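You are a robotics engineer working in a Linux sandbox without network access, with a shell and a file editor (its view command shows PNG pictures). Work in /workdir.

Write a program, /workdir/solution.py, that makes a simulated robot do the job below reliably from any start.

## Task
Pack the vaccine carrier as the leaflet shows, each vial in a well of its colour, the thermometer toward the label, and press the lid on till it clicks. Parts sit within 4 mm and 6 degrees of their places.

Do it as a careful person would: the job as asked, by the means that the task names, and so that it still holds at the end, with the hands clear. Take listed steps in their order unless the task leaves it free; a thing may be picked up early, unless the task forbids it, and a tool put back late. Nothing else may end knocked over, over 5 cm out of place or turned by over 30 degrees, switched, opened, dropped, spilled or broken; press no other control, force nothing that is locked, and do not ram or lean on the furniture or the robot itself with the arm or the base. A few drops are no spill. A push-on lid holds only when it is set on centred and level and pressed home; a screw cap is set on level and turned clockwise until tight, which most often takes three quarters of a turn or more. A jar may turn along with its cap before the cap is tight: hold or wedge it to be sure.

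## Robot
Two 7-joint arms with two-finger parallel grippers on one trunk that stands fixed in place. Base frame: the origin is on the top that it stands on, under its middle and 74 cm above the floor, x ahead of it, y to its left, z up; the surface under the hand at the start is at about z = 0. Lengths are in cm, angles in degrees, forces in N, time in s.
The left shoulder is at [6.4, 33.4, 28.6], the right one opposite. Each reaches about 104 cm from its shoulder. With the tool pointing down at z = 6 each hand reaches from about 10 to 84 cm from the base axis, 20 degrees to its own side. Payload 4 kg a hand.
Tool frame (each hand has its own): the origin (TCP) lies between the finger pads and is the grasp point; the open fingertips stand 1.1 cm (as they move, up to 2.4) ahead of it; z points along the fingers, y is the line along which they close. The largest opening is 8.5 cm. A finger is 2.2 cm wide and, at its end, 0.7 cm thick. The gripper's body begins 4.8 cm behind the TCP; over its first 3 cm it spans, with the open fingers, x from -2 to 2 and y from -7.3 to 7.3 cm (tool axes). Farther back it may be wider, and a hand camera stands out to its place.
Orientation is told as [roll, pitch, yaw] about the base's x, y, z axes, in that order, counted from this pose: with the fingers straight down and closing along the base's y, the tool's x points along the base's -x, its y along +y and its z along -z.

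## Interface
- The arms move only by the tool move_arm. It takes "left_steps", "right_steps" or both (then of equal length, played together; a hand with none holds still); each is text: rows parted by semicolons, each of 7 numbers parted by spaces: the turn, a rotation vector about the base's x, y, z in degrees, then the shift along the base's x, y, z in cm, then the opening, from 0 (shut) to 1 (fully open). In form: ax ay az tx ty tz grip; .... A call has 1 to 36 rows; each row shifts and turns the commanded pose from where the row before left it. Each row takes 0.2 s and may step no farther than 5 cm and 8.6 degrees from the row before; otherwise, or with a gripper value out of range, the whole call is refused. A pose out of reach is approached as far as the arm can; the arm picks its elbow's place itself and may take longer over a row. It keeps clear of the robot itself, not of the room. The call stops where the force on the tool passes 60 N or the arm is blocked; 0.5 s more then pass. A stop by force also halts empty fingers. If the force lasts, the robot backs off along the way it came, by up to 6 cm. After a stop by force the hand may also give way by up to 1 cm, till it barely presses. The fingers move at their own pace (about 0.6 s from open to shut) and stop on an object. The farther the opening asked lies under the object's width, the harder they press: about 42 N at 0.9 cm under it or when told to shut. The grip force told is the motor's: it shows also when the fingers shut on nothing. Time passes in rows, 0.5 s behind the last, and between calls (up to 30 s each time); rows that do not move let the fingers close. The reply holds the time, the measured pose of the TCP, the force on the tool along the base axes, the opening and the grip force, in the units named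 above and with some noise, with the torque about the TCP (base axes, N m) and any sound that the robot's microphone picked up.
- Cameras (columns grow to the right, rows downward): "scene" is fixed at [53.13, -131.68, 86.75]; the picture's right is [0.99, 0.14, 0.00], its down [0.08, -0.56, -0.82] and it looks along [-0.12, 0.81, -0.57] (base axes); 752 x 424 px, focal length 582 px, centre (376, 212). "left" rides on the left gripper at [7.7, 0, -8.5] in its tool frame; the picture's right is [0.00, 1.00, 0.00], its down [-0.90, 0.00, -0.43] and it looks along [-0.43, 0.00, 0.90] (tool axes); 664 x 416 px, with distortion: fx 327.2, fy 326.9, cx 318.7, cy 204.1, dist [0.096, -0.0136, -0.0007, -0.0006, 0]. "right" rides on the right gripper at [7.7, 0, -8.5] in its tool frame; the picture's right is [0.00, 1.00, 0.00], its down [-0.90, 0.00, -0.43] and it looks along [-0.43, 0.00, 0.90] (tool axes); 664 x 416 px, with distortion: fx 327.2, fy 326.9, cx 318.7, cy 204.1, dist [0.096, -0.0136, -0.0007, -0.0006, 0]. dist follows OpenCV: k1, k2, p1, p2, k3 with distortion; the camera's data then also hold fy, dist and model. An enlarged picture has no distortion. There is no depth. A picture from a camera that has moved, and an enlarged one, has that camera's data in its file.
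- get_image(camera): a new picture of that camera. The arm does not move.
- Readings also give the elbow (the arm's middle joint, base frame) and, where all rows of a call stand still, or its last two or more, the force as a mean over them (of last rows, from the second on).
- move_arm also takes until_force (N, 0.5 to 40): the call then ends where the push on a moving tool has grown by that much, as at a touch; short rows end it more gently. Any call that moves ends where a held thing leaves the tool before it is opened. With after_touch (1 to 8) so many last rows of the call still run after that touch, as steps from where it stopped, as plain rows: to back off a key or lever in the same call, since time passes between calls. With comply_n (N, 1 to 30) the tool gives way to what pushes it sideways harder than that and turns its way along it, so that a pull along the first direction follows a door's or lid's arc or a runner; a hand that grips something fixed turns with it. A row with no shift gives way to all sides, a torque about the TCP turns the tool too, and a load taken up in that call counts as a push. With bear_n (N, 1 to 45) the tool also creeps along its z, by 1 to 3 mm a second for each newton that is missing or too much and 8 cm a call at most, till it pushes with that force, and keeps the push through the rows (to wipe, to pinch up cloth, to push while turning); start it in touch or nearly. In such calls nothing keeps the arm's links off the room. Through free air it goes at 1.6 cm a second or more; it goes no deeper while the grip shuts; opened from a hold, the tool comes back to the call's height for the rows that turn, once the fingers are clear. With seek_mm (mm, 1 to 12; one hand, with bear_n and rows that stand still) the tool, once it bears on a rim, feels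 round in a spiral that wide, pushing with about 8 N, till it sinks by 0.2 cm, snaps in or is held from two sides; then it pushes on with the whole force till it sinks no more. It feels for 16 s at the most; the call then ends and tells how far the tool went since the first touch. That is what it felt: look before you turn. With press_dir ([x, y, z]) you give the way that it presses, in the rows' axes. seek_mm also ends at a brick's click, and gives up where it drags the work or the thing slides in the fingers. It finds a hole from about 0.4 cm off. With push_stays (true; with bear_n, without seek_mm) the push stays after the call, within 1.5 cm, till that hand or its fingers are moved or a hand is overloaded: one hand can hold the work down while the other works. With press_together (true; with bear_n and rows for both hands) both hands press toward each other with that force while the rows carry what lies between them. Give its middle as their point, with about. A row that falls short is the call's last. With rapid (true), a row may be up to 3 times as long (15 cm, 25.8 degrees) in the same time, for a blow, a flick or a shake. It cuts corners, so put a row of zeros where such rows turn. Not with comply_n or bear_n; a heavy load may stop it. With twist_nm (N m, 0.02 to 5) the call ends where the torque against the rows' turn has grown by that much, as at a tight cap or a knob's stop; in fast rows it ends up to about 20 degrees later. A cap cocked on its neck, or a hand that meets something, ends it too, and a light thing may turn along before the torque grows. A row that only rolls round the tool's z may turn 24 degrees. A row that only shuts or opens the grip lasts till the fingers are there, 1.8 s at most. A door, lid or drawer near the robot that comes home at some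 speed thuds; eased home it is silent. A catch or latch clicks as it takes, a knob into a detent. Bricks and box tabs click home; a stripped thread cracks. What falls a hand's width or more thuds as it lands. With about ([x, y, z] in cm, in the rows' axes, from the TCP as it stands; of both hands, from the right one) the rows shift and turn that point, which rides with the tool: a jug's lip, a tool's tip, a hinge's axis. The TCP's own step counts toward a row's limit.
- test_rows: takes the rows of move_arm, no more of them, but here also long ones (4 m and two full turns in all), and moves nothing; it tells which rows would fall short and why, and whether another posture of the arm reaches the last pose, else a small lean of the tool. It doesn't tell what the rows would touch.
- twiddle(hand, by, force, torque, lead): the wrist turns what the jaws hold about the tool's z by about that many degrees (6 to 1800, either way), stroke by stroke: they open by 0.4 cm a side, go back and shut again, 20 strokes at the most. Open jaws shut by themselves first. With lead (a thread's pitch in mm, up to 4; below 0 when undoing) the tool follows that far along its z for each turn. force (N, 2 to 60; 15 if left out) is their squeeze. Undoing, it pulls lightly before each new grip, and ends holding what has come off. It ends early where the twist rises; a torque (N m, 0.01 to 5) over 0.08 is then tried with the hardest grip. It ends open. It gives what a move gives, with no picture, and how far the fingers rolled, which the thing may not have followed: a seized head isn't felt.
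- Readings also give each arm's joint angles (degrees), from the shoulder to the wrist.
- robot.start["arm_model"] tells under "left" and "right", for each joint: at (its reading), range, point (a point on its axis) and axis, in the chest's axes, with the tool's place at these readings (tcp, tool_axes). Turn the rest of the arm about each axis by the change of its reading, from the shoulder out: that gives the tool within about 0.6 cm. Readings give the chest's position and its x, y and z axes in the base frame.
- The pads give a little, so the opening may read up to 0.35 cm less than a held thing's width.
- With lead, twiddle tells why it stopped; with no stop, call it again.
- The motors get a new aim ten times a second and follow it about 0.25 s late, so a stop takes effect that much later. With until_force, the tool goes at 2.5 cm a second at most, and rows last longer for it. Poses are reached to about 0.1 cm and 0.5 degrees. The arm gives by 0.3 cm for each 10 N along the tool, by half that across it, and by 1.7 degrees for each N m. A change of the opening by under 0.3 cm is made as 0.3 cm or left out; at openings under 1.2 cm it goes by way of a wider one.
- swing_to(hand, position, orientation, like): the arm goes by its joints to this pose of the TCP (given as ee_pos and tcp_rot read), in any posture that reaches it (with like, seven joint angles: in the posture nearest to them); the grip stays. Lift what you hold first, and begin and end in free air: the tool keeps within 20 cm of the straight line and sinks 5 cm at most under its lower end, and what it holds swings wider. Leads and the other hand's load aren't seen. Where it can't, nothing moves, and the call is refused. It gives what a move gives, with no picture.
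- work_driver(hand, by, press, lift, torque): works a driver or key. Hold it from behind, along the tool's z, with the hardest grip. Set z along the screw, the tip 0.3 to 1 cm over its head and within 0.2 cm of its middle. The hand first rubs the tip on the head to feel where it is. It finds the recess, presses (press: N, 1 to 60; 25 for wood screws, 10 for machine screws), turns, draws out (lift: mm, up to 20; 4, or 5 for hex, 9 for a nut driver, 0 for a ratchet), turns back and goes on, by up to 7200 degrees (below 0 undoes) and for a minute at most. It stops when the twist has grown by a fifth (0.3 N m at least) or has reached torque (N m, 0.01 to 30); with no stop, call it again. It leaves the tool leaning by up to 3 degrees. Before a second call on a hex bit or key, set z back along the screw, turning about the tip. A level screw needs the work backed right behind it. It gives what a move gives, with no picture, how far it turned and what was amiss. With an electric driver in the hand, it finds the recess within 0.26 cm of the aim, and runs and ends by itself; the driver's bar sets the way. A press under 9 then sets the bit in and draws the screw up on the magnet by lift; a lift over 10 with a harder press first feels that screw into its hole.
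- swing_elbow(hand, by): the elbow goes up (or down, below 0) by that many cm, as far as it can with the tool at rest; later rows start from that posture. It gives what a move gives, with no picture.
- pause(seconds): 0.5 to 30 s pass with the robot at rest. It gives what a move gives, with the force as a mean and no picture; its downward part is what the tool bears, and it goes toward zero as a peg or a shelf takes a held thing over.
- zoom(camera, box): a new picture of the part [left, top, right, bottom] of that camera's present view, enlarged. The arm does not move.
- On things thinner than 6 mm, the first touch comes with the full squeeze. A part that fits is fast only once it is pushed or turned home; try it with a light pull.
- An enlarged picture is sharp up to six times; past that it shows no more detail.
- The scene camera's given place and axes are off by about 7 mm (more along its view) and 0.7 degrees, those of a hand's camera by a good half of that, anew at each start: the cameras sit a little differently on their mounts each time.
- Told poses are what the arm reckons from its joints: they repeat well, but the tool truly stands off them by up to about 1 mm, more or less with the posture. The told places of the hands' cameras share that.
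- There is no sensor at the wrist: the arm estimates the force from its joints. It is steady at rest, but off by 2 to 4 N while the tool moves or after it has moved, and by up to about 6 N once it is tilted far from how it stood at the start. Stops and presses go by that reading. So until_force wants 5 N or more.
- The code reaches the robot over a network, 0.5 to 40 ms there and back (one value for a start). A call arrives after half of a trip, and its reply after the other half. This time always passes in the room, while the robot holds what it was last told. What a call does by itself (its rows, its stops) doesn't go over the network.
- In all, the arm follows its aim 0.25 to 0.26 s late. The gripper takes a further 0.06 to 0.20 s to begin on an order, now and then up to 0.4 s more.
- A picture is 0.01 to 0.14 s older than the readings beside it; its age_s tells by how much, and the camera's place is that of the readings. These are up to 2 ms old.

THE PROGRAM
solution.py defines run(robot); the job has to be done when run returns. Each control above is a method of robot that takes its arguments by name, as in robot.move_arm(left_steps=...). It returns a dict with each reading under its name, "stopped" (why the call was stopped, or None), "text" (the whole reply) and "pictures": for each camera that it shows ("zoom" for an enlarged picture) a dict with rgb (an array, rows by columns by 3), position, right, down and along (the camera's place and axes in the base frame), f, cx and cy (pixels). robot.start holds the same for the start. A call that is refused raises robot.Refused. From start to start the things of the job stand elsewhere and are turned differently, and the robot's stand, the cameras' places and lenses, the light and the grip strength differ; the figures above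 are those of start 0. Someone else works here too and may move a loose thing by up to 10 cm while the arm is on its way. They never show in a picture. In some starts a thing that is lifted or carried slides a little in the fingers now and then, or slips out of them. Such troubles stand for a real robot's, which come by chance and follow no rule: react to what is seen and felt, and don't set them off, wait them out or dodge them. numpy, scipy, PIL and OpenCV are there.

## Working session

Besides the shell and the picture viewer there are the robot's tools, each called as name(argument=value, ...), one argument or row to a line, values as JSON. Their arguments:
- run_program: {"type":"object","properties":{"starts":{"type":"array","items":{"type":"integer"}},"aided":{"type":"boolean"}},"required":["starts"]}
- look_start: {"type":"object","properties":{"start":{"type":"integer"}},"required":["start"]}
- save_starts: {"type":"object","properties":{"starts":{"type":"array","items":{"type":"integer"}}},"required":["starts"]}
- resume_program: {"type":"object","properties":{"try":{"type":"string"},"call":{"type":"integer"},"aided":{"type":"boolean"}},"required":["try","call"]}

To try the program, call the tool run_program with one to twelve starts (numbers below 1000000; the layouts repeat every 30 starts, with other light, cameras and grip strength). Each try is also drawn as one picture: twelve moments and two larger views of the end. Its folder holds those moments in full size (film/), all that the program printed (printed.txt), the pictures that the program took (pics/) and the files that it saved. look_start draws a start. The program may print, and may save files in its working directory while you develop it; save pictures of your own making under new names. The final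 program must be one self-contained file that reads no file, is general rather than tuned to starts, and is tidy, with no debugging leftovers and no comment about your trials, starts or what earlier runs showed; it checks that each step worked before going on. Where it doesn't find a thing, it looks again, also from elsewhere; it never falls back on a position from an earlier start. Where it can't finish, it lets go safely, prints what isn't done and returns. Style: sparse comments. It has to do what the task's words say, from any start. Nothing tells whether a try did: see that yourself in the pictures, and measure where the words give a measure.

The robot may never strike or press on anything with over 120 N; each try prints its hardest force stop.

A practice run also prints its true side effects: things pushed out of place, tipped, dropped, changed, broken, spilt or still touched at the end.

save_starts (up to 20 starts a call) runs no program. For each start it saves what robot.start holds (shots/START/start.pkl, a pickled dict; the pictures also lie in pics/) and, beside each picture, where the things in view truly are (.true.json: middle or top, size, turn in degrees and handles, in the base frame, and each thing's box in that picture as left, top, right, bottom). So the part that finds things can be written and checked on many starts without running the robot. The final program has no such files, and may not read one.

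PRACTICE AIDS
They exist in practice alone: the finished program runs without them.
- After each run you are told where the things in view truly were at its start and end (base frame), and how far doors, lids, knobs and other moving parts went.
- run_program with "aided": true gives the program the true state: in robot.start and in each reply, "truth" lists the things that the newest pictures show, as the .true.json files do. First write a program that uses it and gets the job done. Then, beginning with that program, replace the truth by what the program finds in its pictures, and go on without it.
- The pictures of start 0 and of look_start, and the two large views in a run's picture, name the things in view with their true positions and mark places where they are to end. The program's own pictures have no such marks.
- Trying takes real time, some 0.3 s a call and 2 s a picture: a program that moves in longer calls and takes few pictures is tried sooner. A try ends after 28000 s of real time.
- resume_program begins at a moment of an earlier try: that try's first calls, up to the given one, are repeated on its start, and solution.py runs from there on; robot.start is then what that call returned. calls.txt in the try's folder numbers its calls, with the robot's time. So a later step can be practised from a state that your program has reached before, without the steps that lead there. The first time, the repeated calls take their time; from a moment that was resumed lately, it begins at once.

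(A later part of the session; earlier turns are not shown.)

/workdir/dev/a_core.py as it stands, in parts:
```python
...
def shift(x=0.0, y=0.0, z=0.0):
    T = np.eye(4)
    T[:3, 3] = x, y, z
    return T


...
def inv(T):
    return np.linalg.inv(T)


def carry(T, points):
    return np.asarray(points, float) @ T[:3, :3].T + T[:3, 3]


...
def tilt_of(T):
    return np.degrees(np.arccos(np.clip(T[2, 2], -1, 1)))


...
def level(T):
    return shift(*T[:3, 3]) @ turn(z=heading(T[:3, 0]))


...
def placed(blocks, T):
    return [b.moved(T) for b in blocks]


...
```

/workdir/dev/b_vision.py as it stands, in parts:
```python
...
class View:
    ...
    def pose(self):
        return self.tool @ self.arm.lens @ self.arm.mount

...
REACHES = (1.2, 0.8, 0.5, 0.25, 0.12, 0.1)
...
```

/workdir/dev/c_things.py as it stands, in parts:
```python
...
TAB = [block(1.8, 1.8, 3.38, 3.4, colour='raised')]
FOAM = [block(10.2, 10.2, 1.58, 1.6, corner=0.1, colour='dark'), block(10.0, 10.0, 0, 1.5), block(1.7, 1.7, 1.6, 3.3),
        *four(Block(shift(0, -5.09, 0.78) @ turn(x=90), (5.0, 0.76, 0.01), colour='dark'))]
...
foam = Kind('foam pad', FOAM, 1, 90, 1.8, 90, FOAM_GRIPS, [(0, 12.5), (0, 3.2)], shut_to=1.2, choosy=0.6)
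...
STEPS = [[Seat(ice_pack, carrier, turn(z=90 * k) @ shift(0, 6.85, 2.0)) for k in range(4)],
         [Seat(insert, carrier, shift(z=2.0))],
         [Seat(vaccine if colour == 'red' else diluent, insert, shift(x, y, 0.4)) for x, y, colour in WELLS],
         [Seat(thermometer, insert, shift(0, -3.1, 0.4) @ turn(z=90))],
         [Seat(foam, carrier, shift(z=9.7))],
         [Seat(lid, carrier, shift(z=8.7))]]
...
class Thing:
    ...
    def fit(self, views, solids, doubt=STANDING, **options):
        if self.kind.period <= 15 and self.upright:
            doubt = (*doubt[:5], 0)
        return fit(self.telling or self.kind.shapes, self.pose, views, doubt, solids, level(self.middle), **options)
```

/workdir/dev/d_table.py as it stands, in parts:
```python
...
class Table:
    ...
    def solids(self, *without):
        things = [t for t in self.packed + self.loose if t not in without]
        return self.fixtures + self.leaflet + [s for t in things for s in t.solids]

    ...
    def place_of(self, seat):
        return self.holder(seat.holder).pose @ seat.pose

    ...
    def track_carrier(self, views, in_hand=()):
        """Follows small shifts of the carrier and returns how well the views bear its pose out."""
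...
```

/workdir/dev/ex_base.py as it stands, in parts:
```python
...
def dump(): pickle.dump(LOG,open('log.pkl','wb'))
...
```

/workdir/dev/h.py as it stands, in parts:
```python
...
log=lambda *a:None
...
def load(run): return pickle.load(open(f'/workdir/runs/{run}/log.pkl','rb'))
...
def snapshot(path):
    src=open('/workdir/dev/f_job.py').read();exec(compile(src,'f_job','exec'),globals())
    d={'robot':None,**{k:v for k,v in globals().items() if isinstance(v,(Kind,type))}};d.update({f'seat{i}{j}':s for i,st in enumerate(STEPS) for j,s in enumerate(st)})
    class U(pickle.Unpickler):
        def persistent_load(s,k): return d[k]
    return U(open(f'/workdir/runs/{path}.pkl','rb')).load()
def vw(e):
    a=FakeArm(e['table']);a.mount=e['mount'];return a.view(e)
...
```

View /tmp/v.png

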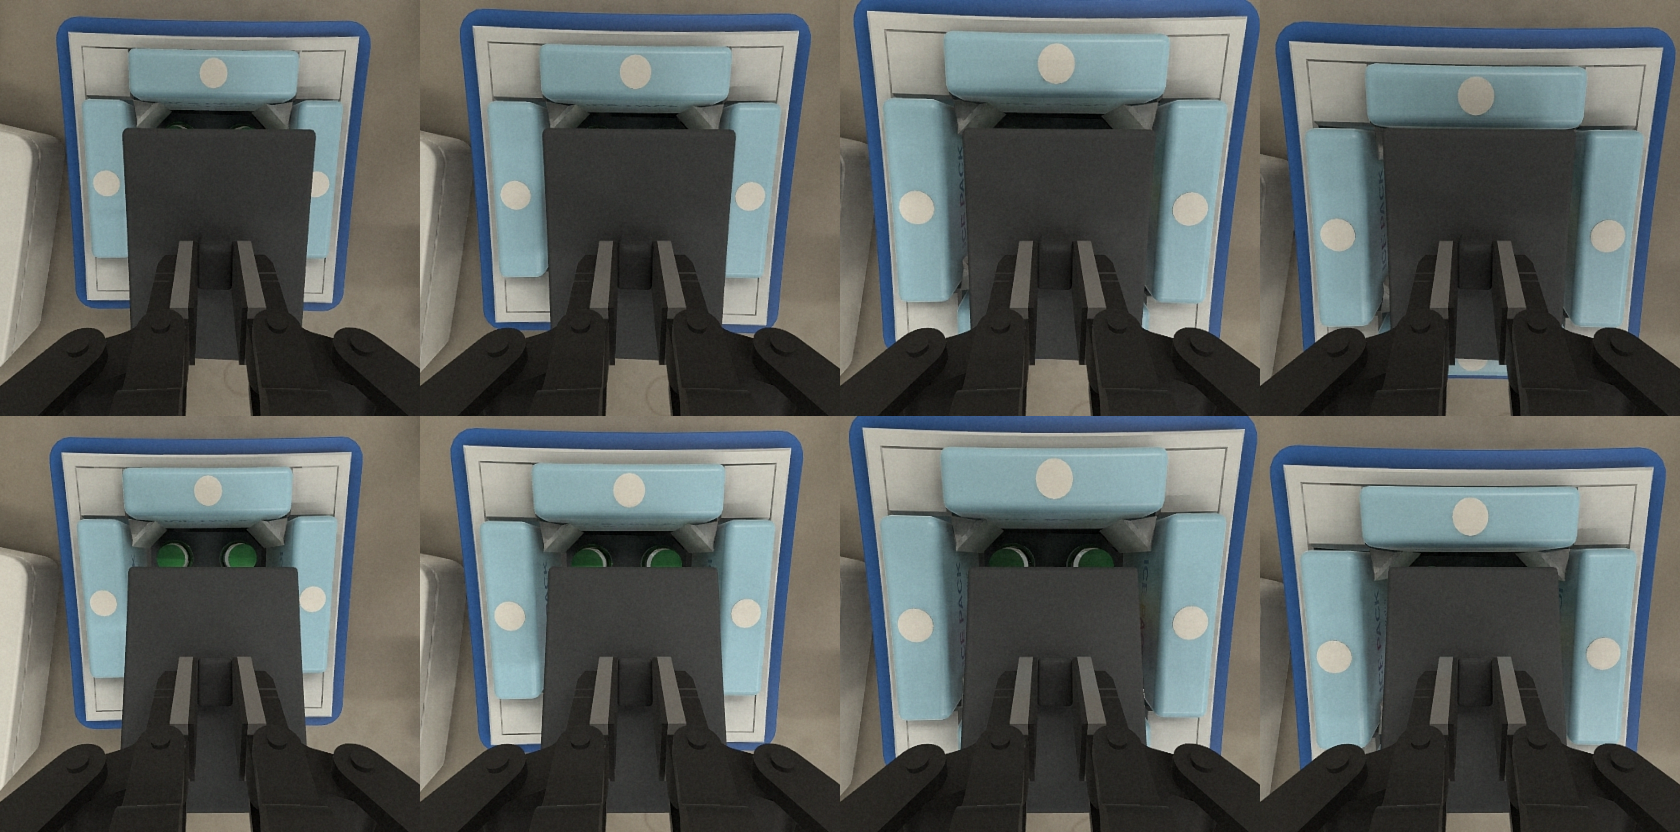

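```bash
cd /workdir/dev; cat > t60.py <<'E'
from h import *
import glob,re,sys
# collect foam audits: views, solids, seat, truth
out=[]
for d in sorted(sum((glob.glob(f'/workdir/runs/{p}') for p in ('056_*','054_*','051_*','050_*','046_*','047_*')),[])):
    run=d.split('/')[-1];lines=open(d+'/log.txt').read().splitlines();L=None;snap=None
    for n,l in enumerate(lines):
        if l.startswith('-- snapshot'): snap=l.split()[-1]
        if l.startswith('   audit foam') and snap:
            idx=[];k=n-2
            while k>=0 and (lines[k].startswith('  #') or lines[k].startswith('   way')):
                if lines[k].startswith('  #'): idx.append(int(lines[k].split()[0][1:]))
                k-=1
            if not 3<=len(idx)<=5: continue
            L=L or load(run);tb=snapshot(f'{run}/job{snap}').table;V=[L[i] for i in sorted(idx)]
            tb.loose=[t for t in tb.loose if t.kind is not foam];tb.packed=[t for t in tb.packed if t.kind is not foam]
            if len(tb.packed)<11: continue
            tb.track_carrier([vw(dict(e)) for e in V],placed(foam.shapes,tb.place_of(STEPS[4][0])))
            f=next((t for e in V for t in e['truth'] or [] if 'foam' in t['name']),None)
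            out.append(dict(run=run,i=min(idx),V=[{k:v for k,v in e.items()} for e in V],solids=tb.solids(),place=tb.place_of(STEPS[4][0]),truth=f,line=l))
pickle.dump(out,open('foam_audits.pkl','wb'));print(len(out),sum(o['truth'] is not None for o in out))
E
python3 t60.py; cat > t61.py <<'E'
from h import *
import sys,time
O=pickle.load(open('foam_audits.pkl','rb'))
for o in O[int(sys.argv[1])::2]:
    V=[vw(e) for e in o['V']];P=o['place'];t=o['truth'];t0=time.time()
    a=Thing(foam,P,TAB).fit(V,o['solids'],(1,1,1,0,0,0))
    top=level(a.pose@shift(z=3.4));b=fit(TAB,a.pose,V,(1,1,1,15,15,5),o['solids'],top,REACHES[2:])
    c=fit(FOAM+TAB,b.pose,V,(1,1,1,15,15,5),o['solids'],top,REACHES[1:])
    f=lambda x:f"{carry(inv(P),carry(x.pose,[0,0,1.7])).round(2)-[0,0,1.7]} t{tilt_of(x.pose):.0f} s{x.support:.2f}"
    print(o['run'][:3],o['run'][9:],o['i'],'T',(carry(inv(P),t['centre'])-[0,0,1.7]).round(1) if t else '',t.get('tilt',0) if t else '','| a',f(a),'| b',f(b),'| c',f(c),flush=True)
E
(python3 t61.py 0 > /tmp/a.txt & python3 t61.py 1 > /tmp/b.txt; wait); sort /tmp/a.txt /tmp/b.txt | sed 's/  */ /g; s/\[ /[/g; s/ \]/]/g' > /tmp/c.txt; wc -l /tmp/c.txt; grep -E '^056|^054 11[12]|^046 34' /tmp/c.txt; grep -v -E '^056|^054 11[12]|^046 34' /tmp/c.txt | python3 -c "
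import sys,re
R=[[(int(a),float(b)) for a,b in re.findall(r't(\d+) s(\S+)',l)] for l in sys.stdin]
for k in range(3): print(sorted(r[k][0] for r in R)[-12:],sorted(r[k][1] for r in R)[:10])"
```

```text
107 55
107 /tmp/c.txt
046 34 111 T [1.7 -0.1 -1.2] 160 | a [-0.37 -0.01 0.82] t0 s0.11 | b [-0.4 0. 0.82] t1 s0.11 | c [0.07 0.25 0.72] t10 s0.25
046 34 130 T [1.4 0. -1.3] 160 | a [0.26 -0.23 2.1] t0 s0.14 | b [0.43 -0.15 2.23] t5 s0.10 | c [0.97 -0.04 1.63] t1 s0.35
046 34 148 T [1.4 0. -1.3] 160 | a [-0.34 -1.48 1.16] t0 s0.09 | b [-0.29 -1.49 1.18] t2 s0.10 | c [0.12 -1.49 1.87] t9 s0.17
046 34 167 T [1.5 -0.1 -1.3] 160 | a [-0.6 0.56 0.66] t0 s0.11 | b [-0.57 0.49 0.69] t2 s0.11 | c [-0.23 0.1 0.01] t18 s0.32
046 34 186 T [1.5 -0.1 -1.4] 159 | a [-0.73 -0.55 0.39] t0 s0.11 | b [-0.85 -0.55 0.32] t4 s0.10 | c [-0.31 -0.36 0.58] t9 s0.25
046 34 205 T [1.5 -0. -1.3] 159 | a [0.16 -0.56 1.9] t0 s0.12 | b [0.07 -0.91 1.89] t4 s0.09 | c [0.2 -0.43 1.78] t8 s0.21
046 34 223 T [1.5 -0. -1.3] 159 | a [-0.28 0.53 1.08] t0 s0.13 | b [-0.54 0.31 0.68] t0 s0.09 | c [-0.22 0.04 -0.02] t19 s0.32
046 34 241 T [1.5 -0. -1.3] 159 | a [-0.83 -1.09 0.17] t0 s0.11 | b [-0.98 -1.08 0.02] t3 s0.11 | c [-0.27 -0.24 0.29] t9 s0.23
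046 34 260 T [1.5 -0.1 -1.4] 159 | a [-0.65 -0.02 0.53] t0 s0.10 | b [-0.35 -0.06 0.94] t3 s0.10 | c [-0.25 0.1 0.63] t10 s0.21
046 34 279 T [1.5 -0.1 -1.4] 159 | a [-0.8 -0.15 0.29] t0 s0.10 | b [-0.8 -0.14 0.27] t1 s0.10 | c [-0.27 -0.36 0.53] t11 s0.22
046 34 297 T [1.5 -0.1 -1.4] 159 | a [-0.4 -1.12 0.93] t0 s0.09 | b [-0.18 -0.94 1.18] t5 s0.11 | c [-0.37 -0.37 0.55] t10 s0.25
046 34 79 T [-0.7 -0.1 -0.1] 8 | a [-0.45 -0.04 -0.12] t0 s0.72 | b [-0.71 0.08 -0.01] t11 s0.78 | c [-0.71 0.02 -0.01] t7 s0.69
046 34 92 T [-0.7 -0.1 -0.1] 8 | a [-0.4 -0.03 -0.02] t0 s0.72 | b [-0.69 -0.03 -0.12] t11 s0.75 | c [-0.7 -0.01 0.] t7 s0.71
054 111 101 T | a [0.04 -0.53 -0.14] t0 s0.70 | b [-0.1 -0.57 -0.17] t5 s0.72 | c [0. -0.73 -0.06] t6 s0.72
054 111 74 T | a [-0.3 -0.28 -1.14] t0 s0.22 | b [0.26 0.07 -1.12] t19 s0.26 | c [0.29 0.04 -1.25] t23 s0.12
054 111 88 T | a [0.01 -0.53 -0.28] t0 s0.83 | b [-0.18 -0.66 -0.17] t9 s0.90 | c [-0.05 -0.76 -0.17] t6 s0.70
054 112 109 T | a [-0.55 0.03 0.28] t0 s0.42 | b [-0.33 -0.11 0.37] t10 s0.65 | c [-0.15 -0.21 0.86] t34 s0.42
054 112 121 T | a [-0.36 -0.03 0.07] t0 s0.68 | b [-0.38 -0.2 0.08] t7 s0.75 | c [-0.59 -0.05 0.21] t10 s0.70
054 112 134 T | a [-0.4 -0. 0.08] t0 s0.70 | b [-0.74 -0.08 0.22] t15 s0.84 | c [-0.61 0. 0.32] t9 s0.69
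054 112 149 T | a [-0.3 0.04 0.3] t0 s0.56 | b [-1.07 -0.07 0.24] t24 s0.81 | c [-0.91 0.03 0.32] t21 s0.75
054 112 164 T | a [-0.35 0.04 0.2] t0 s0.58 | b [-1.11 -0.02 0.26] t25 s0.77 | c [-0.91 0.04 0.33] t21 s0.77
054 112 179 T | a [-0.5 0.04 0.05] t0 s0.56 | b [-1.06 -0.04 0.19] t24 s0.79 | c [-0.92 0.04 0.32] t21 s0.77
054 112 189 T | a [0.05 0.2 0.04] t0 s0.90 | b [0.14 0.04 0.05] t6 s0.88 | c [0.12 0.23 0.17] t1 s0.59
054 112 96 T | a [-0.61 0.08 0.42] t0 s0.47 | b [-0.34 -0.11 0.53] t13 s0.58 | c [-0.15 -0.34 0.99] t35 s0.63
056 111 10 T [0.2 0. -0.] 0 | a [0.13 -0.02 0.02] t0 s0.78 | b [0.27 0.02 -0.05] t6 s0.73 | c [0.1 -0.04 -0.02] t0 s0.81
056 111 102 T [-1. 0. 0.2] 20 | a [-0.45 0. 0.22] t0 s0.49 | b [-0.99 -0.02 0.23] t21 s0.84 | c [-0.88 -0.01 0.33] t21 s0.75
056 111 117 T [-1. -0. 0.2] 20 | a [-0.44 -0.02 0.17] t0 s0.52 | b [-0.99 -0. 0.21] t21 s0.87 | c [-0.88 -0.03 0.31] t21 s0.75
056 111 132 T [-1. -0. 0.2] 20 | a [-0.44 -0.02 0.1] t0 s0.56 | b [-1.02 -0.03 0.21] t23 s0.86 | c [-0.89 -0.03 0.31] t21 s0.78
056 111 147 T [-1. 0. 0.2] 20 | a [-0.44 -0.02 0.19] t0 s0.51 | b [-1.02 -0.02 0.21] t22 s0.86 | c [-0.88 -0.02 0.31] t21 s0.73
056 111 162 T [-0.3 0.1 -0.] 0 | a [-0.15 0. -0.01] t0 s0.85 | b [-0.26 0.17 -0.04] t7 s0.74 | c [-0.14 -0.03 -0.03] t1 s0.75
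056 111 177 T [-0.3 0.1 -0.] 0 | a [-0.11 0.04 -0.01] t0 s0.77 | b [0.09 0.11 0.13] t7 s0.73 | c [-0.07 0. -0.06] t1 s0.72
056 111 25 T [-0. -0. -0.] 0 | a [-0.08 -0.09 0.] t0 s0.74 | b [-0.24 0.15 0.16] t8 s0.70 | c [-0.13 -0.09 0.02] t1 s0.82
056 111 41 T [-1. -0. 0.2] 20 | a [-0.44 0. 0.21] t0 s0.52 | b [-1.01 0.01 0.19] t22 s0.77 | c [-0.88 -0.01 0.31] t20 s0.77
056 111 56 T [-0.6 -0. 0.1] 14 | a [-0.2 -0.02 0.04] t0 s0.63 | b [-0.63 0.21 0.2] t17 s0.75 | c [-0.65 -0.04 0.07] t14 s0.70
056 111 72 T [-0.9 0.1 0.1] 20 | a [-0.16 0.1 0.27] t0 s0.59 | b [-0.9 0.16 0.17] t22 s0.85 | c [-0.78 0.12 0.29] t20 s0.70
056 111 87 T [-0.9 -0. 0.2] 20 | a [-0.38 0. 0.21] t0 s0.54 | b [-1. 0.13 0.25] t21 s0.80 | c [-0.92 -0.05 0.24] t21 s0.78
[0, 0, 0, 0, 0, 0, 0, 0, 0, 0, 0, 0] [0.16, 0.69, 0.73, 0.73, 0.73, 0.73, 0.74, 0.75, 0.75, 0.75]
[7, 7, 7, 8, 8, 8, 8, 8, 8, 9, 9, 10] [0.21, 0.67, 0.67, 0.68, 0.68, 0.68, 0.7, 0.7, 0.7, 0.7]
[2, 2, 2, 3, 3, 4, 4, 4, 4, 4, 4, 11] [0.15, 0.36, 0.46, 0.47, 0.48, 0.48, 0.49, 0.5, 0.5, 0.53]
```

```bash
cd /workdir/dev; ls; wc -l *.py; cat build.py; cat f_job.py
```

```text
a.txt
a_core.py
b.txt
b_vision.py
ba.py
bak1
bak2
bak3
bak4
build.py
c_things.py
c_things_v1.txt
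cal3.npy
chk.py
d_table.py
e_plan.py
e_plan_v1.txt
ed.py
ex1.py
ex2.py
ex_base.py
f_job.py
f_job_v1.txt
foam.pkl
foam2.pkl
foam_audits.pkl
foam_rows.pkl
foamcases.pkl
grid.py
h.py
lay.py
lay2.py
lg.py
m1.png
m2.png
m3.png
m_car.py
m_col.py
m_ins.py
m_room.py
m_room2.py
meas.py
mont.py
mounts.pkl
o1.txt
o2.txt
old
plot_lay.py
sl.py
sm.py
t1.py
t10.py
t11.py
t12.py
t13.py
t14.py
t15.py
t16.py
t17.py
t18.py
t19.py
t2.py
t20.py
t21.py
t22.py
t23.py
t24.py
t25.py
t26.py
t27.py
t28.py
t29.py
t3.py
t30.py
t31.py
t32.py
t33.py
t34.py
t35.py
t36.py
t37.py
t38.py
t39.py
t4.py
t40.py
t41.py
t42.py
t43.py
t44.py
t45.py
t46.py
t47.py
t48.py
t49.py
t5.py
t50.py
t51.py
t52.py
t53.py
t54.py
t55.py
t56.py
t57.py
t58.py
t59.py
t6.py
t60.py
t61.py
t7.py
t8.py
t9.py
t_aided.py
t_base.py
t_drop.py
t_exp1.py
t_exp2.py
t_exp3.py
t_exp4.py
t_exp5.py
t_exp6.py
t_exp7.py
t_exp8.py
t_exp9.py
t_foam.py
t_survey.py
unused.py
v1.py
z_dev.py
   382 a_core.py
   293 b_vision.py
    55 ba.py
    11 build.py
   147 c_things.py
    16 chk.py
   220 d_table.py
   270 e_plan.py
     2 ed.py
    32 ex1.py
    47 ex2.py
    58 ex_base.py
   505 f_job.py
    20 grid.py
    39 h.py
    10 lay.py
    17 lay2.py
     7 lg.py
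    25 m_car.py
    24 m_col.py
    29 m_ins.py
    28 m_room.py
    12 m_room2.py
    60 meas.py
    13 mont.py
    20 plot_lay.py
    15 sl.py
    21 sm.py
    17 t1.py
     4 t10.py
    11 t11.py
     7 t12.py
    14 t13.py
    16 t14.py
    11 t15.py
    13 t16.py
    12 t17.py
    45 t18.py
    12 t19.py
    44 t2.py
    12 t20.py
    13 t21.py
     6 t22.py
     9 t23.py
    22 t24.py
     9 t25.py
    12 t26.py
    26 t27.py
     9 t28.py
    15 t29.py
    19 t3.py
    19 t30.py
     6 t31.py
    17 t32.py
     4 t33.py
     9 t34.py
    10 t35.py
    14 t36.py
    20 t37.py
    10 t38.py
    29 t39.py
    30 t4.py
     9 t40.py
     7 t41.py
    14 t42.py
    16 t43.py
    17 t44.py
    28 t45.py
    13 t46.py
    10 t47.py
    16 t48.py
    14 t49.py
    12 t5.py
    23 t50.py
    19 t51.py
    19 t52.py
    11 t53.py
    16 t54.py
     8 t55.py
     7 t56.py
     9 t57.py
    17 t58.py
    20 t59.py
    12 t6.py
    21 t60.py
    10 t61.py
    18 t7.py
     9 t8.py
    39 t9.py
   128 t_aided.py
    32 t_base.py
    32 t_drop.py
    19 t_exp1.py
    23 t_exp2.py
    15 t_exp3.py
    15 t_exp4.py
    26 t_exp5.py
    18 t_exp6.py
    23 t_exp7.py
    34 t_exp8.py
    21 t_exp9.py
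    29 t_foam.py
    27 t_survey.py
     7 unused.py
    12 v1.py
    63 z_dev.py
  3842 total
import sys,re
final='--final' in sys.argv
names=[a for a in sys.argv[1:] if not a.startswith('-')] or ['d_table','e_plan','f_job']
res=[a[2:] for a in sys.argv[1:] if a.startswith('-r')]   # -r041_start7/job210
parts=['a_core','b_vision','c_things']+names+([] if final else ['z_dev'])
s=''.join(open(f'/workdir/dev/{p}.py').read() for p in parts)
if res: s+=f"RESUME='/workdir/runs/{res[0]}.pkl'\n"
if '-s' in sys.argv: s+='def _stop(self,*a):\n    for s in self.open_seats: s.clear()\nJob.pack=_stop\n'
if final: s=''.join(l for l in s.splitlines(True) if not l.rstrip().endswith('#D'))
compile(s,'solution','exec')
open('/workdir/solution.py','w').write(s);print(len(s.splitlines()),'lines')


# ---------------------------------------------------------------- the job

REST_BEARING = {'left': -55, 'right': -10}
SWEEPS = {'right': ((25, 10), (-15, 12), (-15, 34), (10, 42), (35, 36), (65, 26), (65, 5)),
          'left': ((-55, 10), (-75, 25), (-45, 30), (-30, 5))}
NUDGES = ((0, 0), (0, 0), (0.12, 0), (-0.12, 0), (0, 0.12), (0, -0.12))
PATIENCE = 12


class Job:
    def __init__(self, robot):
        self.right, self.left = self.arms = Arm(robot, 'right'), Arm(robot, 'left')
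        self.arm, self.table = self.right, Table(self.arms)
        self.open_seats = [list(step) for step in STEPS]
        self.held, self.in_hand, self.held_width = None, None, 0.0
        self.setbacks = self.puts = 0
        self.troubles = Setback, ValueError, robot.Refused

    # ------------------------------------------------------------ getting about

    def must(self, stopped=None):
        """Raises a setback if the held thing is gone or the move was stopped."""
        arm, thing = self.arm, self.held
        if thing and (arm.dropped or arm.width < self.held_width - 0.5 or arm.squeeze < 1):
            log('   dropped at', arm.pose[:3, 3], arm.width, arm.squeeze)  #D
            self.held, thing.pose = None, shift(*arm.pose[:2, 3])
            self.table.loose.append(thing)
            raise Setback(f'the {thing.kind.name} slipped out of the fingers')
        if stopped:
            raise Setback(f'the {arm.side} arm was stopped: {stopped}')

    def way_to(self, T):
        points = hand_points(self.arm.opening)
        if self.held:
            points = np.vstack([points, carry(self.in_hand, self.held.kind.skin)])
        return way(self.table, self.arm, self.arm.pose, T, points)

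    def fly(self, T):
        path = self.way_to(T)
        return self.arm.follow(path) if path else 'there is no free way'

    def travel(self, T):
        stopped = self.fly(T)
        if stopped == 'fell short':
            self.unwind()
            stopped = self.fly(T)
        self.must(stopped)

    def unwind(self):
        """Near the shoulder the elbow drifts aside, which costs reach; this brings it up again, out in the open."""
        home = self.arm.polar(REST_BEARING[self.arm.side], 38, 36)
        stopped = self.fly(home)
        self.must(None if stopped == 'fell short' else stopped)
        self.must(self.arm.swing(home))

    def withdraw(self):
        """Leaves for cruising height by the way that the hand came."""
        pose = self.arm.pose
        if pose[2, 3] < CRUISE - 0.5:
            up = backed(pose, min(6, CRUISE - pose[2, 3]))
            stopped = self.arm.follow(straight(pose, up, 2.0) + straight(up, entry(pose), 3.0))
            self.must(stopped if self.arm.pose[2, 3] < CRUISE - 4 else None)

    def park(self):
        """Folds the working arm up out of the other one's way."""
        self.withdraw()
        self.unwind()
        self.must(self.arm.swing(self.arm.polar(REST_BEARING[self.arm.side], 18, 63, 180, 80)))

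    def get_ready(self):
        for self.arm in self.arms:
            arm = self.arm
            home = arm.polar(REST_BEARING[arm.side], 34, 42, 100 if arm.sign * arm.joints[6] < 0 else 260)
            arm.line(at_height(arm.pose, 42))
            arm.line(shift(*(home[:3, 3] - arm.pose[:3, 3])) @ arm.pose)
            self.must(arm.swing(home))
        self.park()
        self.arm = self.right

    def use(self, arm):
        if arm is not self.arm:
            self.park()
            self.arm = arm
            self.must(arm.swing(arm.polar(REST_BEARING[arm.side], 38, 36)))
        if self.table.packed and not arm.calibrated:
            self.study_carrier([])
        if arm.joints[1] < 0 or abs(arm.joints[2]) > 25:
            self.unwind()

    # ------------------------------------------------------------ looking

    def views_from(self, poses):
        self.arm.opening = FULL_OPENING
        views = []
        for T in poses:
            self.travel(T)
            views.append(self.arm.look())
        return views

    def views_of(self, point, distance, bearings, lean, leeway=45):
        poses = [vantage(self.table, self.arm, point, distance, bearing, lean, leeway) for bearing in bearings]
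        return self.views_from(sorted((T for T in poses if T is not None), key=lambda T: self.arm.posture(T)[4]))

    def sweep(self, arm, turned=0):
        self.use(arm)
        return self.views_from([arm.polar(bearing + turned, 28, 40, 180, outward - abs(turned) / 2)
                                for bearing, outward in SWEEPS[arm.side]])

    def study_carrier(self, views):
        """Looks at the carrier from all sides, which also calibrates the hand's camera."""
        table, arm = self.table, self.arm
        pose = table.holder(carrier).pose
        top, away = carry(pose, [0, 0, 9]), heading(pose[:3, 3] - arm.shoulder)
        views = views + self.views_of(top, 44, heading(pose[:3, 0]) + np.arange(0, 360, 90), -10)
        views += self.views_of(top, 27, (away + 90, away - 90), 10)
        shapes = [s.moved(inv(pose)) for thing in table.packed for s in thing.solids]
        best = calibrate(arm, shapes, pose, views, table.solids(*table.packed))
        log('calibrated', arm.side, best.pose[:3, 3], best.support, arm.mount[:3, 3], rotvec(arm.mount))  #D
        if best.support < 0.4:
            raise Setback('the carrier is not where it seemed to be')
        arm.calibrated = True
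        table.move_carrier(best.pose)
        return views

    def find_carrier(self, views):
        table = self.table
        places = likely_places(CARRIER, views, *WORKSPACE, range(0, 90, 6), 3)
        if not places:
            raise Setback('the carrier is not to be seen')
        fits = [fit(CARRIER, T, views, STANDING, reaches=(2.0, *REACHES)) for T in places]
        table.packed = [Thing(carrier, max(fits, key=lambda best: best.agreed.sum()).pose)]
        try:
            views = self.study_carrier(views)
            sides = quarter_turns(table.holder(carrier).pose)
            reds = [max(painted('red', side @ LABEL, (6, 2), views, table.solids(), facing=0.12), default=0)
                    for side in sides]
            log('label', np.array(reds))  #D
            if max(reds) < 0.06:
                raise Setback("the carrier's label is not to be seen")
        except Setback:
            table.packed = []
            raise
        table.move_carrier(sides[np.argmax(reds)])
        return views

    def look_inside(self, seats, unbooked=()):
        """Books the seats that are well filled; returns the view from above and the things that sit askew."""
        table, pose = self.table, self.table.holder(carrier).pose
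        views = self.views_of(carry(pose, [0, 0, 9]), 27, [yaw_of(self.arm.pose) + 180], 25, 180)
        if not views:
            raise Setback('the carrier cannot be looked into')
        if seats[0].kind is foam:
            # A pad that has tipped off its ribs shows only from the side.
            views += self.views_of(carry(pose, [0, 0, 11]), 32, heading(pose[:3, 0]) + np.arange(45, 360, 90), -8)
        table.track_carrier(views, unbooked)
        return views, table.audit(seats, views, 1 + 0.1 * max(0, self.puts - 1))

    def survey(self, seats):
        """Finds the carrier and everything that is still to be packed, with more and closer looks where needed."""
        table, askew = self.table, []
        views = self.sweep(self.right, (0, 0, 10, -10)[self.setbacks % 4])
        if not table.packed:
            views = self.find_carrier(views)
        else:
            if table.track_carrier(views) < 0.35:
                table.refind_carrier(views)
            inside, askew = self.look_inside(seats)
            views += inside
        before, visited, sweeps = table.loose, [], [(self.right, -15), (self.left, 0)]
        while True:
            missing = table.take_stock(views, askew)
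            gone = [t for t in before if t.kind in missing and all(spread(t.pose, u.pose) > 1.5 for u in table.loose)]
            spots = [t.middle for t in table.loose if not t.upright] + [t.middle for t in gone]
            spots = [spot for spot in spots if all(spread(spot, seen) > 6 for seen in visited)]
            for spot in spots:
                if all(spread(spot, seen) > 6 for seen in visited):
                    visited.append(spot)
                    views += self.views_of(spot[:3, 3], 34, np.arange(0, 360, 90) + 30 * self.setbacks, -5)
            if not spots and missing and sweeps:
                views += self.sweep(*sweeps.pop(0))
            elif not spots:
                break
        log('stock', [(t.kind.name[:4], *t.middle[:3, 3].round(1).tolist(), int(tilt_of(t.pose))) for t in table.loose], len(table.leaflet), len(table.racks))  #D

    def sight(self, thing):
        """Checks that the thing and its neighbours still stand where they stood, and refines its pose."""
        table, view = self.table, self.arm.look()
        best = thing.fit([view], table.solids(thing), reaches=REACHES[1:])
        gap, angle = apart(best.pose, thing.pose)
        log('   sight', gap, angle, best.support, best.seen, err(thing.kind, best.pose))  #D
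        if best.support < 0.4 or gap > 1.2 or angle > 10:
            raise Setback(f'the {thing.kind.name} is not where it was')
        thing.pose = best.pose
        for other in table.loose:
            if other is not thing and spread(other.pose, thing.pose) < 25 and not self.setbacks:
                best = other.fit([view], table.solids(other), reaches=REACHES[1:])
                log('   neighbour', other.kind.name, best.support, best.seen) if best.support < .3 and best.seen[0] > 12 else 0  #D
                if best.seen[0] > 20 and best.support < 0.1:
                    raise Setback(f'the {other.kind.name} is not where it was')

    # ------------------------------------------------------------ taking

    def feasible(self, plan):
        arm, table, thing = self.arm, self.table, plan.thing
        arm.opening = plan.opening
        points, pick = hand_points(arm.opening), thing.pose @ plan.grasp
        legs = [way(table, arm, arm.pose, entry(pick), points), [pick]]
        if plan.seat:
            put = shift(z=plan.grip.short) @ table.place_of(plan.seat) @ plan.in_seat @ plan.grasp
            points = np.vstack([points, carry(inv(plan.grasp), thing.kind.skin)])
            legs += [[entry(pick)], way(table, arm, entry(pick), entry(put), points), [put]]
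        return all(legs) and arm.reaches([T for leg in legs for T in leg[::-4][::-1]])

    def choose(self, things, seats):
        """The best plan that an arm can carry out, or None. What lies in the carrier goes first."""
        table = self.table
        inside = [t for t in things if spread(t.middle, table.holder(carrier).pose) < 11]
        ways = inside and plans(table, self.arms, inside, seats) or plans(table, self.arms, things, seats)
        for arm in dict.fromkeys(plan.arm for plan in ways):
            self.use(arm)
            for plan in [plan for plan in ways if plan.arm is arm][:40]:
                if self.feasible(plan):
                    log('== plan', plan.thing.kind.name, plan.thing.pose[:3, 3], arm.side, plan.merit, ways.index(plan), 'lean', plan.grip.lean, plan.grip.aside, 'tilt', tilt_of(plan.thing.pose), '' if plan.seat else 'STAGE')  #D
                    return plan
        return None

    def pick(self, plan):
        arm, table, thing, kind = self.arm, self.table, plan.thing, plan.thing.kind
        arm.opening = plan.opening
        self.travel(entry(thing.pose @ plan.grasp))
        self.sight(thing)
        arm.failed_grasps.append(thing.pose @ plan.grasp)
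        rise = carry(thing.pose, kind.skin)[:, 2].max() - (thing.pose @ plan.grasp)[2, 3] + 4.5
        self.must(arm.line(backed(thing.pose @ plan.grasp, rise), until_force=10))
        self.sight(thing)
        # A fingertip on the pad would push it off the carrier's posts.
        grasp = thing.pose @ shift(z=0.6 * (kind is foam and not thing.on_table)) @ plan.grasp
        self.must(arm.settle(backed(grasp, rise)))
        self.must(arm.line(grasp, step=0.5, until_force=8) or arm.settle(grasp, gap=0.08))
        self.must(arm.set_fingers(kind.shut_to))
        log('   grip', arm.width, arm.squeeze)  #D
        if not -0.65 < arm.width - kind.span(plan.grip) < 0.45 or arm.squeeze < 2:
            raise Setback(f'the fingers did not close on the {kind.name}')
        if thing.upright:
            thing.pose = self.gripped_pose(thing, plan)
        arm.failed_grasps.pop()
        table.loose.remove(thing)
        self.held, self.in_hand, self.held_width = thing, inv(arm.pose) @ thing.pose, arm.width
        self.withdraw()

    def gripped_shapes(self, kind, in_hand):
        """Foam narrows along the line on which the fingers close."""
        if kind is not foam:
            return kind.shapes
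        loss = np.abs(in_hand[1, :3]) * max(0, 1 - (self.arm.width + 0.02) / kind.width)
        return [replace(s, pose=shift(*-loss * s.pose[:3, 3]) @ s.pose,
                        half=s.half * (1 - loss @ np.abs(s.pose[:3, :3]))) for s in kind.shapes]

    def gripped_pose(self, thing, plan):
        arm, kind = self.arm, thing.kind
        # Held by its handle, the lid shows no edge that tells its place along the handle.
        doubts = {lid: (0, 0.5, 0, 0, 0, 5), foam: (0.2, 0.03, 0, 0, 0, 1)}
        doubt = doubts.get(kind, (0.5, 0.5, 0, 0, 0, 5 * (kind.period > 15)))
        shapes = self.gripped_shapes(kind, inv(plan.grasp))
        frame = shift(*thing.pose[:3, 3]) @ turn(z=yaw_of(arm.pose))
        best = fit(shapes, thing.pose, [arm.look()], doubt, self.table.solids(thing), frame, REACHES[1:])
        log('   gripped', (inv(thing.pose @ plan.grasp) @ best.pose @ plan.grasp)[:3, 3], best.support, best.seen, err(kind, best.pose))  #D
        return best.pose if best.support > 0.3 else thing.pose

    # ------------------------------------------------------------ putting

    def align(self, plan, loosely):
        """Measures the held thing and its seat in one picture, and returns the tool's pose that unites them."""
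        arm, table, kind = self.arm, self.table, self.held.kind
        view, shapes = arm.look(), self.gripped_shapes(kind, self.in_hand)
        pads = arm.pose @ shift(z=tip_depth(arm.width) - 0.8)
        frame = shift(*pads[:3, 3]) @ turn(z=yaw_of(pads))
        spin = 10 if kind is insert else 0.3 * (kind.period > 15)
        doubt = (0.4, 0.2, 1.0, 0.5, 4, spin) if loosely else (0.08, 0.08, 1.0, 0.2, 0.7, spin)
        free = {lid: (0, 1, 1, 1, 1, 1), foam: (0.6, 0.3, 1, 0.2, 0.6, 1)}.get(kind, np.ones(6))
        measure = partial(fit, shapes, arm.pose @ self.in_hand, [view], solids=table.solids(), frame=frame)
        best = measure(np.multiply(free, doubt), reaches=REACHES[1:])
        if best.support < 0.55:
            wider = measure(np.multiply(free, (0.6, 0.3, 1.5, 2, 10, 2 * spin)))
            best = wider if wider.support > best.support + 0.1 else best
        d = inv(frame) @ best.pose @ inv(arm.pose @ self.in_hand) @ frame; log('   in hand', d[:3, 3], rotvec(d), best.support, best.seen, 'w', arm.width, err(kind, best.pose))  #D
        if best.support > 0.3:
            self.in_hand = inv(arm.pose) @ best.pose
        elif kind is not foam:
            raise Setback(f'the {kind.name} has shifted in the fingers')
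        in_hand = placed(shapes, arm.pose @ self.in_hand)
        if kind is not lid and table.track_carrier([view], in_hand) < 0.2:
            raise Setback('the carrier is not where it was')
        if plan.seat.holder is insert:
            holder = table.holder(insert)
            wells = holder.fit([view], table.solids(holder) + in_hand, (0.1, 0.1, 0, 0, 0, 1), reaches=REACHES[3:])
            log('   wells', (inv(holder.pose) @ wells.pose)[:2, 3], rotvec(inv(holder.pose) @ wells.pose)[2], wells.support, wells.seen)  #D
            holder.pose = wells.pose
        return table.place_of(plan.seat) @ plan.in_seat @ inv(self.in_hand)

    def lower(self, goal, beyond, enough):
        """Feels its way down to `beyond` below the goal and tells whether it came within `enough` of it."""
        arm = self.arm
        for force in (6, 9):
            start = at_height(goal, arm.pose[2, 3])
            near = at_height(goal, min(start[2, 3], goal[2, 3] + 2.6))
            arm.follow(straight(start, near, 0.4) + straight(near, shift(z=-beyond) @ goal, 0.18), until_force=force)
            log('   lower', force, arm.pose[2, 3] - goal[2, 3], (arm.pose[:2, 3] - goal[:2, 3]), arm.force, 'w', arm.width)  #D
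            self.must()
            if arm.pose[2, 3] - goal[2, 3] < enough:
                return True
        return False

    def put(self, plan):
        arm, table, thing, seat = self.arm, self.table, self.held, plan.seat
        goal = table.place_of(seat) @ plan.in_seat @ inv(self.in_hand)
        self.travel(entry(goal))
        lift = shift(z=(14.2 if thing.kind is lid else 12.8) - table.place_of(seat)[2, 3])
        arm.heard = ''
        for attempt, nudge in enumerate(NUDGES):
            self.must(arm.line(lift @ goal, step=2.0) or arm.settle(lift @ goal, gap=0.1))
            goal = shift(*(table.place_of(seat)[:3, :2] @ nudge)) @ self.align(plan, attempt > 0 or not thing.upright)
            self.must(arm.settle(lift @ goal, gap=0.025, angle=0.15))
            beyond = -0.2 if thing.kind is foam else 0.8
            if plan.grip.short:
                beyond = min(beyond, goal[2, 3] - (table.place_of(seat) @ plan.grasp)[2, 3] - plan.grip.short)
            if self.lower(goal, max(beyond, -1.15), 1.35 if plan.grip.short else 0.7):
                return
        raise Setback(f'the {thing.kind.name} does not go into its place')

    def press_lid(self):
        arm = self.arm
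        for force in (32, 40):
            arm.line(shift(z=-2.2) @ arm.pose, step=0.1, until_force=force)
            log('   press', force, arm.pose[:3, 3], arm.force, 'snap' in arm.heard)  #D
            if 'heard: snap' in arm.heard:
                return
        raise Setback('the lid did not click')

    def let_go(self):
        kind, self.held = self.held.kind, None
        self.arm.set_fingers(max(self.arm.width + 0.2, kind.width) + (1.4 if kind in (foam, lid) else 0.6))
        self.must(self.arm.line(self.arm.pose @ shift(z=-3), step=1.0))
        self.withdraw()

    def within_reach(self, T):
        path = self.way_to(entry(T))
        return path and self.arm.reaches([*path[::-4][::-1], T])

    def set_aside(self, shunned=()):
        """Sets the held thing down in a free place, or else back where it was."""
        arm, thing = self.arm, self.held
        self.withdraw()
        places = itertools.islice(resting_places(self.table, arm, thing, self.in_hand, shunned), 40)
        pose = next((pose for pose in places if self.within_reach(pose @ inv(self.in_hand))), thing.pose)
        goal = pose @ inv(self.in_hand)
        log('   aside', pose[:3, 3], tilt_of(pose), pose is thing.pose)  #D
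        arm.failed_grasps.append(goal)
        self.travel(entry(goal))
        self.must(arm.line(shift(z=6) @ goal, step=2.0))
        arm.failed_grasps.pop()
        self.lower(goal, 1.5, 1.5)
        thing.pose, thing.telling = pose, None
        self.table.loose.append(thing)
        self.let_go()

    def pack(self, plan, seats):
        self.pick(plan)
        self.put(plan)
        if plan.thing.kind is lid:
            self.press_lid()
            seats.clear()
            self.let_go()
            return
        self.let_go()
        self.puts += 1
        self.look_inside(seats, placed(plan.thing.kind.shapes, self.table.place_of(plan.seat)))
        if plan.seat in seats:
            raise Setback(f'the {plan.thing.kind.name} does not sit in its place')

    # ------------------------------------------------------------ a toppled ice pack

    def tip_up(self, thing, arm, facing):
        coming, tipping, leaving = raising(facing)
        self.use(arm)
        arm.opening = FULL_OPENING
        self.travel(entry(lying(thing) @ coming[0]))
        self.sight(thing)
        coming, tipping, leaving = ([lying(thing) @ T for T in poses] for poses in (coming, tipping, leaving))
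        self.must(arm.line(shift(z=4) @ coming[0], step=2.0) or arm.line(coming[0], step=0.5, until_force=8))
        self.must(arm.follow(coming) or arm.settle(coming[-1]))
        self.must(arm.play(tipping, arm.pose) or arm.play(leaving, tipping[-1]) or arm.line(entry(coming[0])))

    def drag(self, thing, arm, hold, places):
        self.use(arm)
        arm.opening = FULL_OPENING
        self.travel(entry(places[0] @ hold))
        self.sight(thing)
        self.must(arm.line(shift(z=3) @ places[0] @ hold, step=2.0))
        if not arm.line(shift(z=-1.5) @ places[0] @ hold, step=0.25, until_force=7):
            raise Setback('the fingers did not meet the toppled ice pack')
        stops = [at_height(place @ hold, arm.pose[2, 3]) for place in (*places[:-1:2], places[-1])]
        path = [T for A, B in zip(stops, stops[1:]) for T in straight(A, B, 0.7, 4)]
        for first in range(0, len(path), 30):
            self.must(arm.play(path[first:first + 30], ([stops[0]] + path)[first], bear_n=14, press_dir=[0, 0, -1]))
        log('   dragged', arm.pose[:3, 3], stops[-1][:3, 3], arm.force)  #D
        arm.line(shift(z=4) @ arm.pose, step=1.0)

    def stroke_for(self, thing, *without):
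        """The next stroke toward standing the pack up if these other things were gone, or None."""
        table = self.table
        obstacles, flat = table.solids(thing, *without) + table.racks + table.wall, thing.middle[2, 3] < 1.9
        hold = flat and raiser(self.arms, lying(thing), obstacles, 0)
        if hold:
            return partial(self.tip_up, thing, *hold)
        hold = drag_for(table, self.arms, thing, obstacles, flat)
        return hold and partial(self.drag, thing, *hold)

    def make_room(self, thing):
        """Moves a neighbour of a pack that is boxed in, best one that frees it."""
        skin = carry(thing.pose, thing.kind.skin)
        others = sorted((t for t in self.table.loose if t.on_table), key=lambda t: clearance(skin, t.solids, 30))
        for other in sorted(others[:3], key=lambda other: not self.stroke_for(thing, other)):
            plan = self.choose([other], [])
            if plan:
                self.pick(plan)
                return self.set_aside([thing])
        raise Setback('the toppled ice pack is boxed in')

    def right_pack(self, thing):
        self.table.fence_in([thing])
        stroke = self.stroke_for(thing)
        log('== right pack', thing.middle[:3, 3], tilt_of(thing.pose), stroke and stroke.func.__name__)  #D
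        if stroke:
            stroke()
            thing.pose = shift(*self.arm.pose[:2, 3])
        else:
            self.make_room(thing)

    # ------------------------------------------------------------ the whole

    def free_the_hand(self):
        if self.held:
            self.set_aside()
        elif self.arm.opening < self.arm.width - 0.05 or self.arm.opening < 1.6:
            self.arm.set_fingers(self.arm.width + FINGER_ROOM)
        self.withdraw()

    def advance(self, seats):
        things = [t for t in self.table.loose if t.kind in {seat.kind for seat in seats}]
        plan = self.choose(things, seats)
        toppled = [t for t in things if t.kind is ice_pack and abs(t.pose[2, 1]) > 0.6]
        if plan and plan.seat:
            self.pack(plan, seats)
        elif plan:
            plan.thing.regripped = True
            self.pick(plan)
            self.set_aside()
        elif toppled:
            # Without a setback, the last survey dates from when the rack was still hidden by packs.
            if self.setbacks:
                self.right_pack(toppled[self.setbacks % len(toppled)])
            raise Setback('an ice pack lay on its side')
        elif things:
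            raise Setback(f'the {things[0].kind.name} cannot be reached')
        else:
            raise Setback(f'no {seats[0].kind.name} is to be seen')

    def work(self):
        self.get_ready()
        informed = False
        informed = bool(self.table.loose)  #D
        for seats in self.open_seats:
            informed &= all(t.upright for t in self.table.loose if t.kind in {seat.kind for seat in seats})
            while seats:
                wanting = len(seats)
                try:
                    if informed:
                        self.advance(seats)
                    else:
                        self.free_the_hand()
                        self.survey(seats)
                        informed = True
                except self.troubles as setback:
                    print(f'Setback: {setback}.')
                    log('SETBACK', setback, traceback.format_exc() * isinstance(setback, ValueError)); self.arm.look()  #D
                    self.setbacks, informed = self.setbacks + 1, False
                    if self.setbacks > PATIENCE:
                        raise
                if len(seats) < wanting:
                    self.setbacks = self.puts = 0
        self.arm.line(shift(z=8) @ self.arm.pose)


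def run(robot):
    job = Job(robot)
    try:
        job.work()
        print('The carrier is packed and its lid has clicked shut.')
    except job.troubles:
        print('Giving up. Not packed:', ', '.join(seat.kind.name for seats in job.open_seats for seat in seats))
        with suppress(*job.troubles):
            job.free_the_hand()
```

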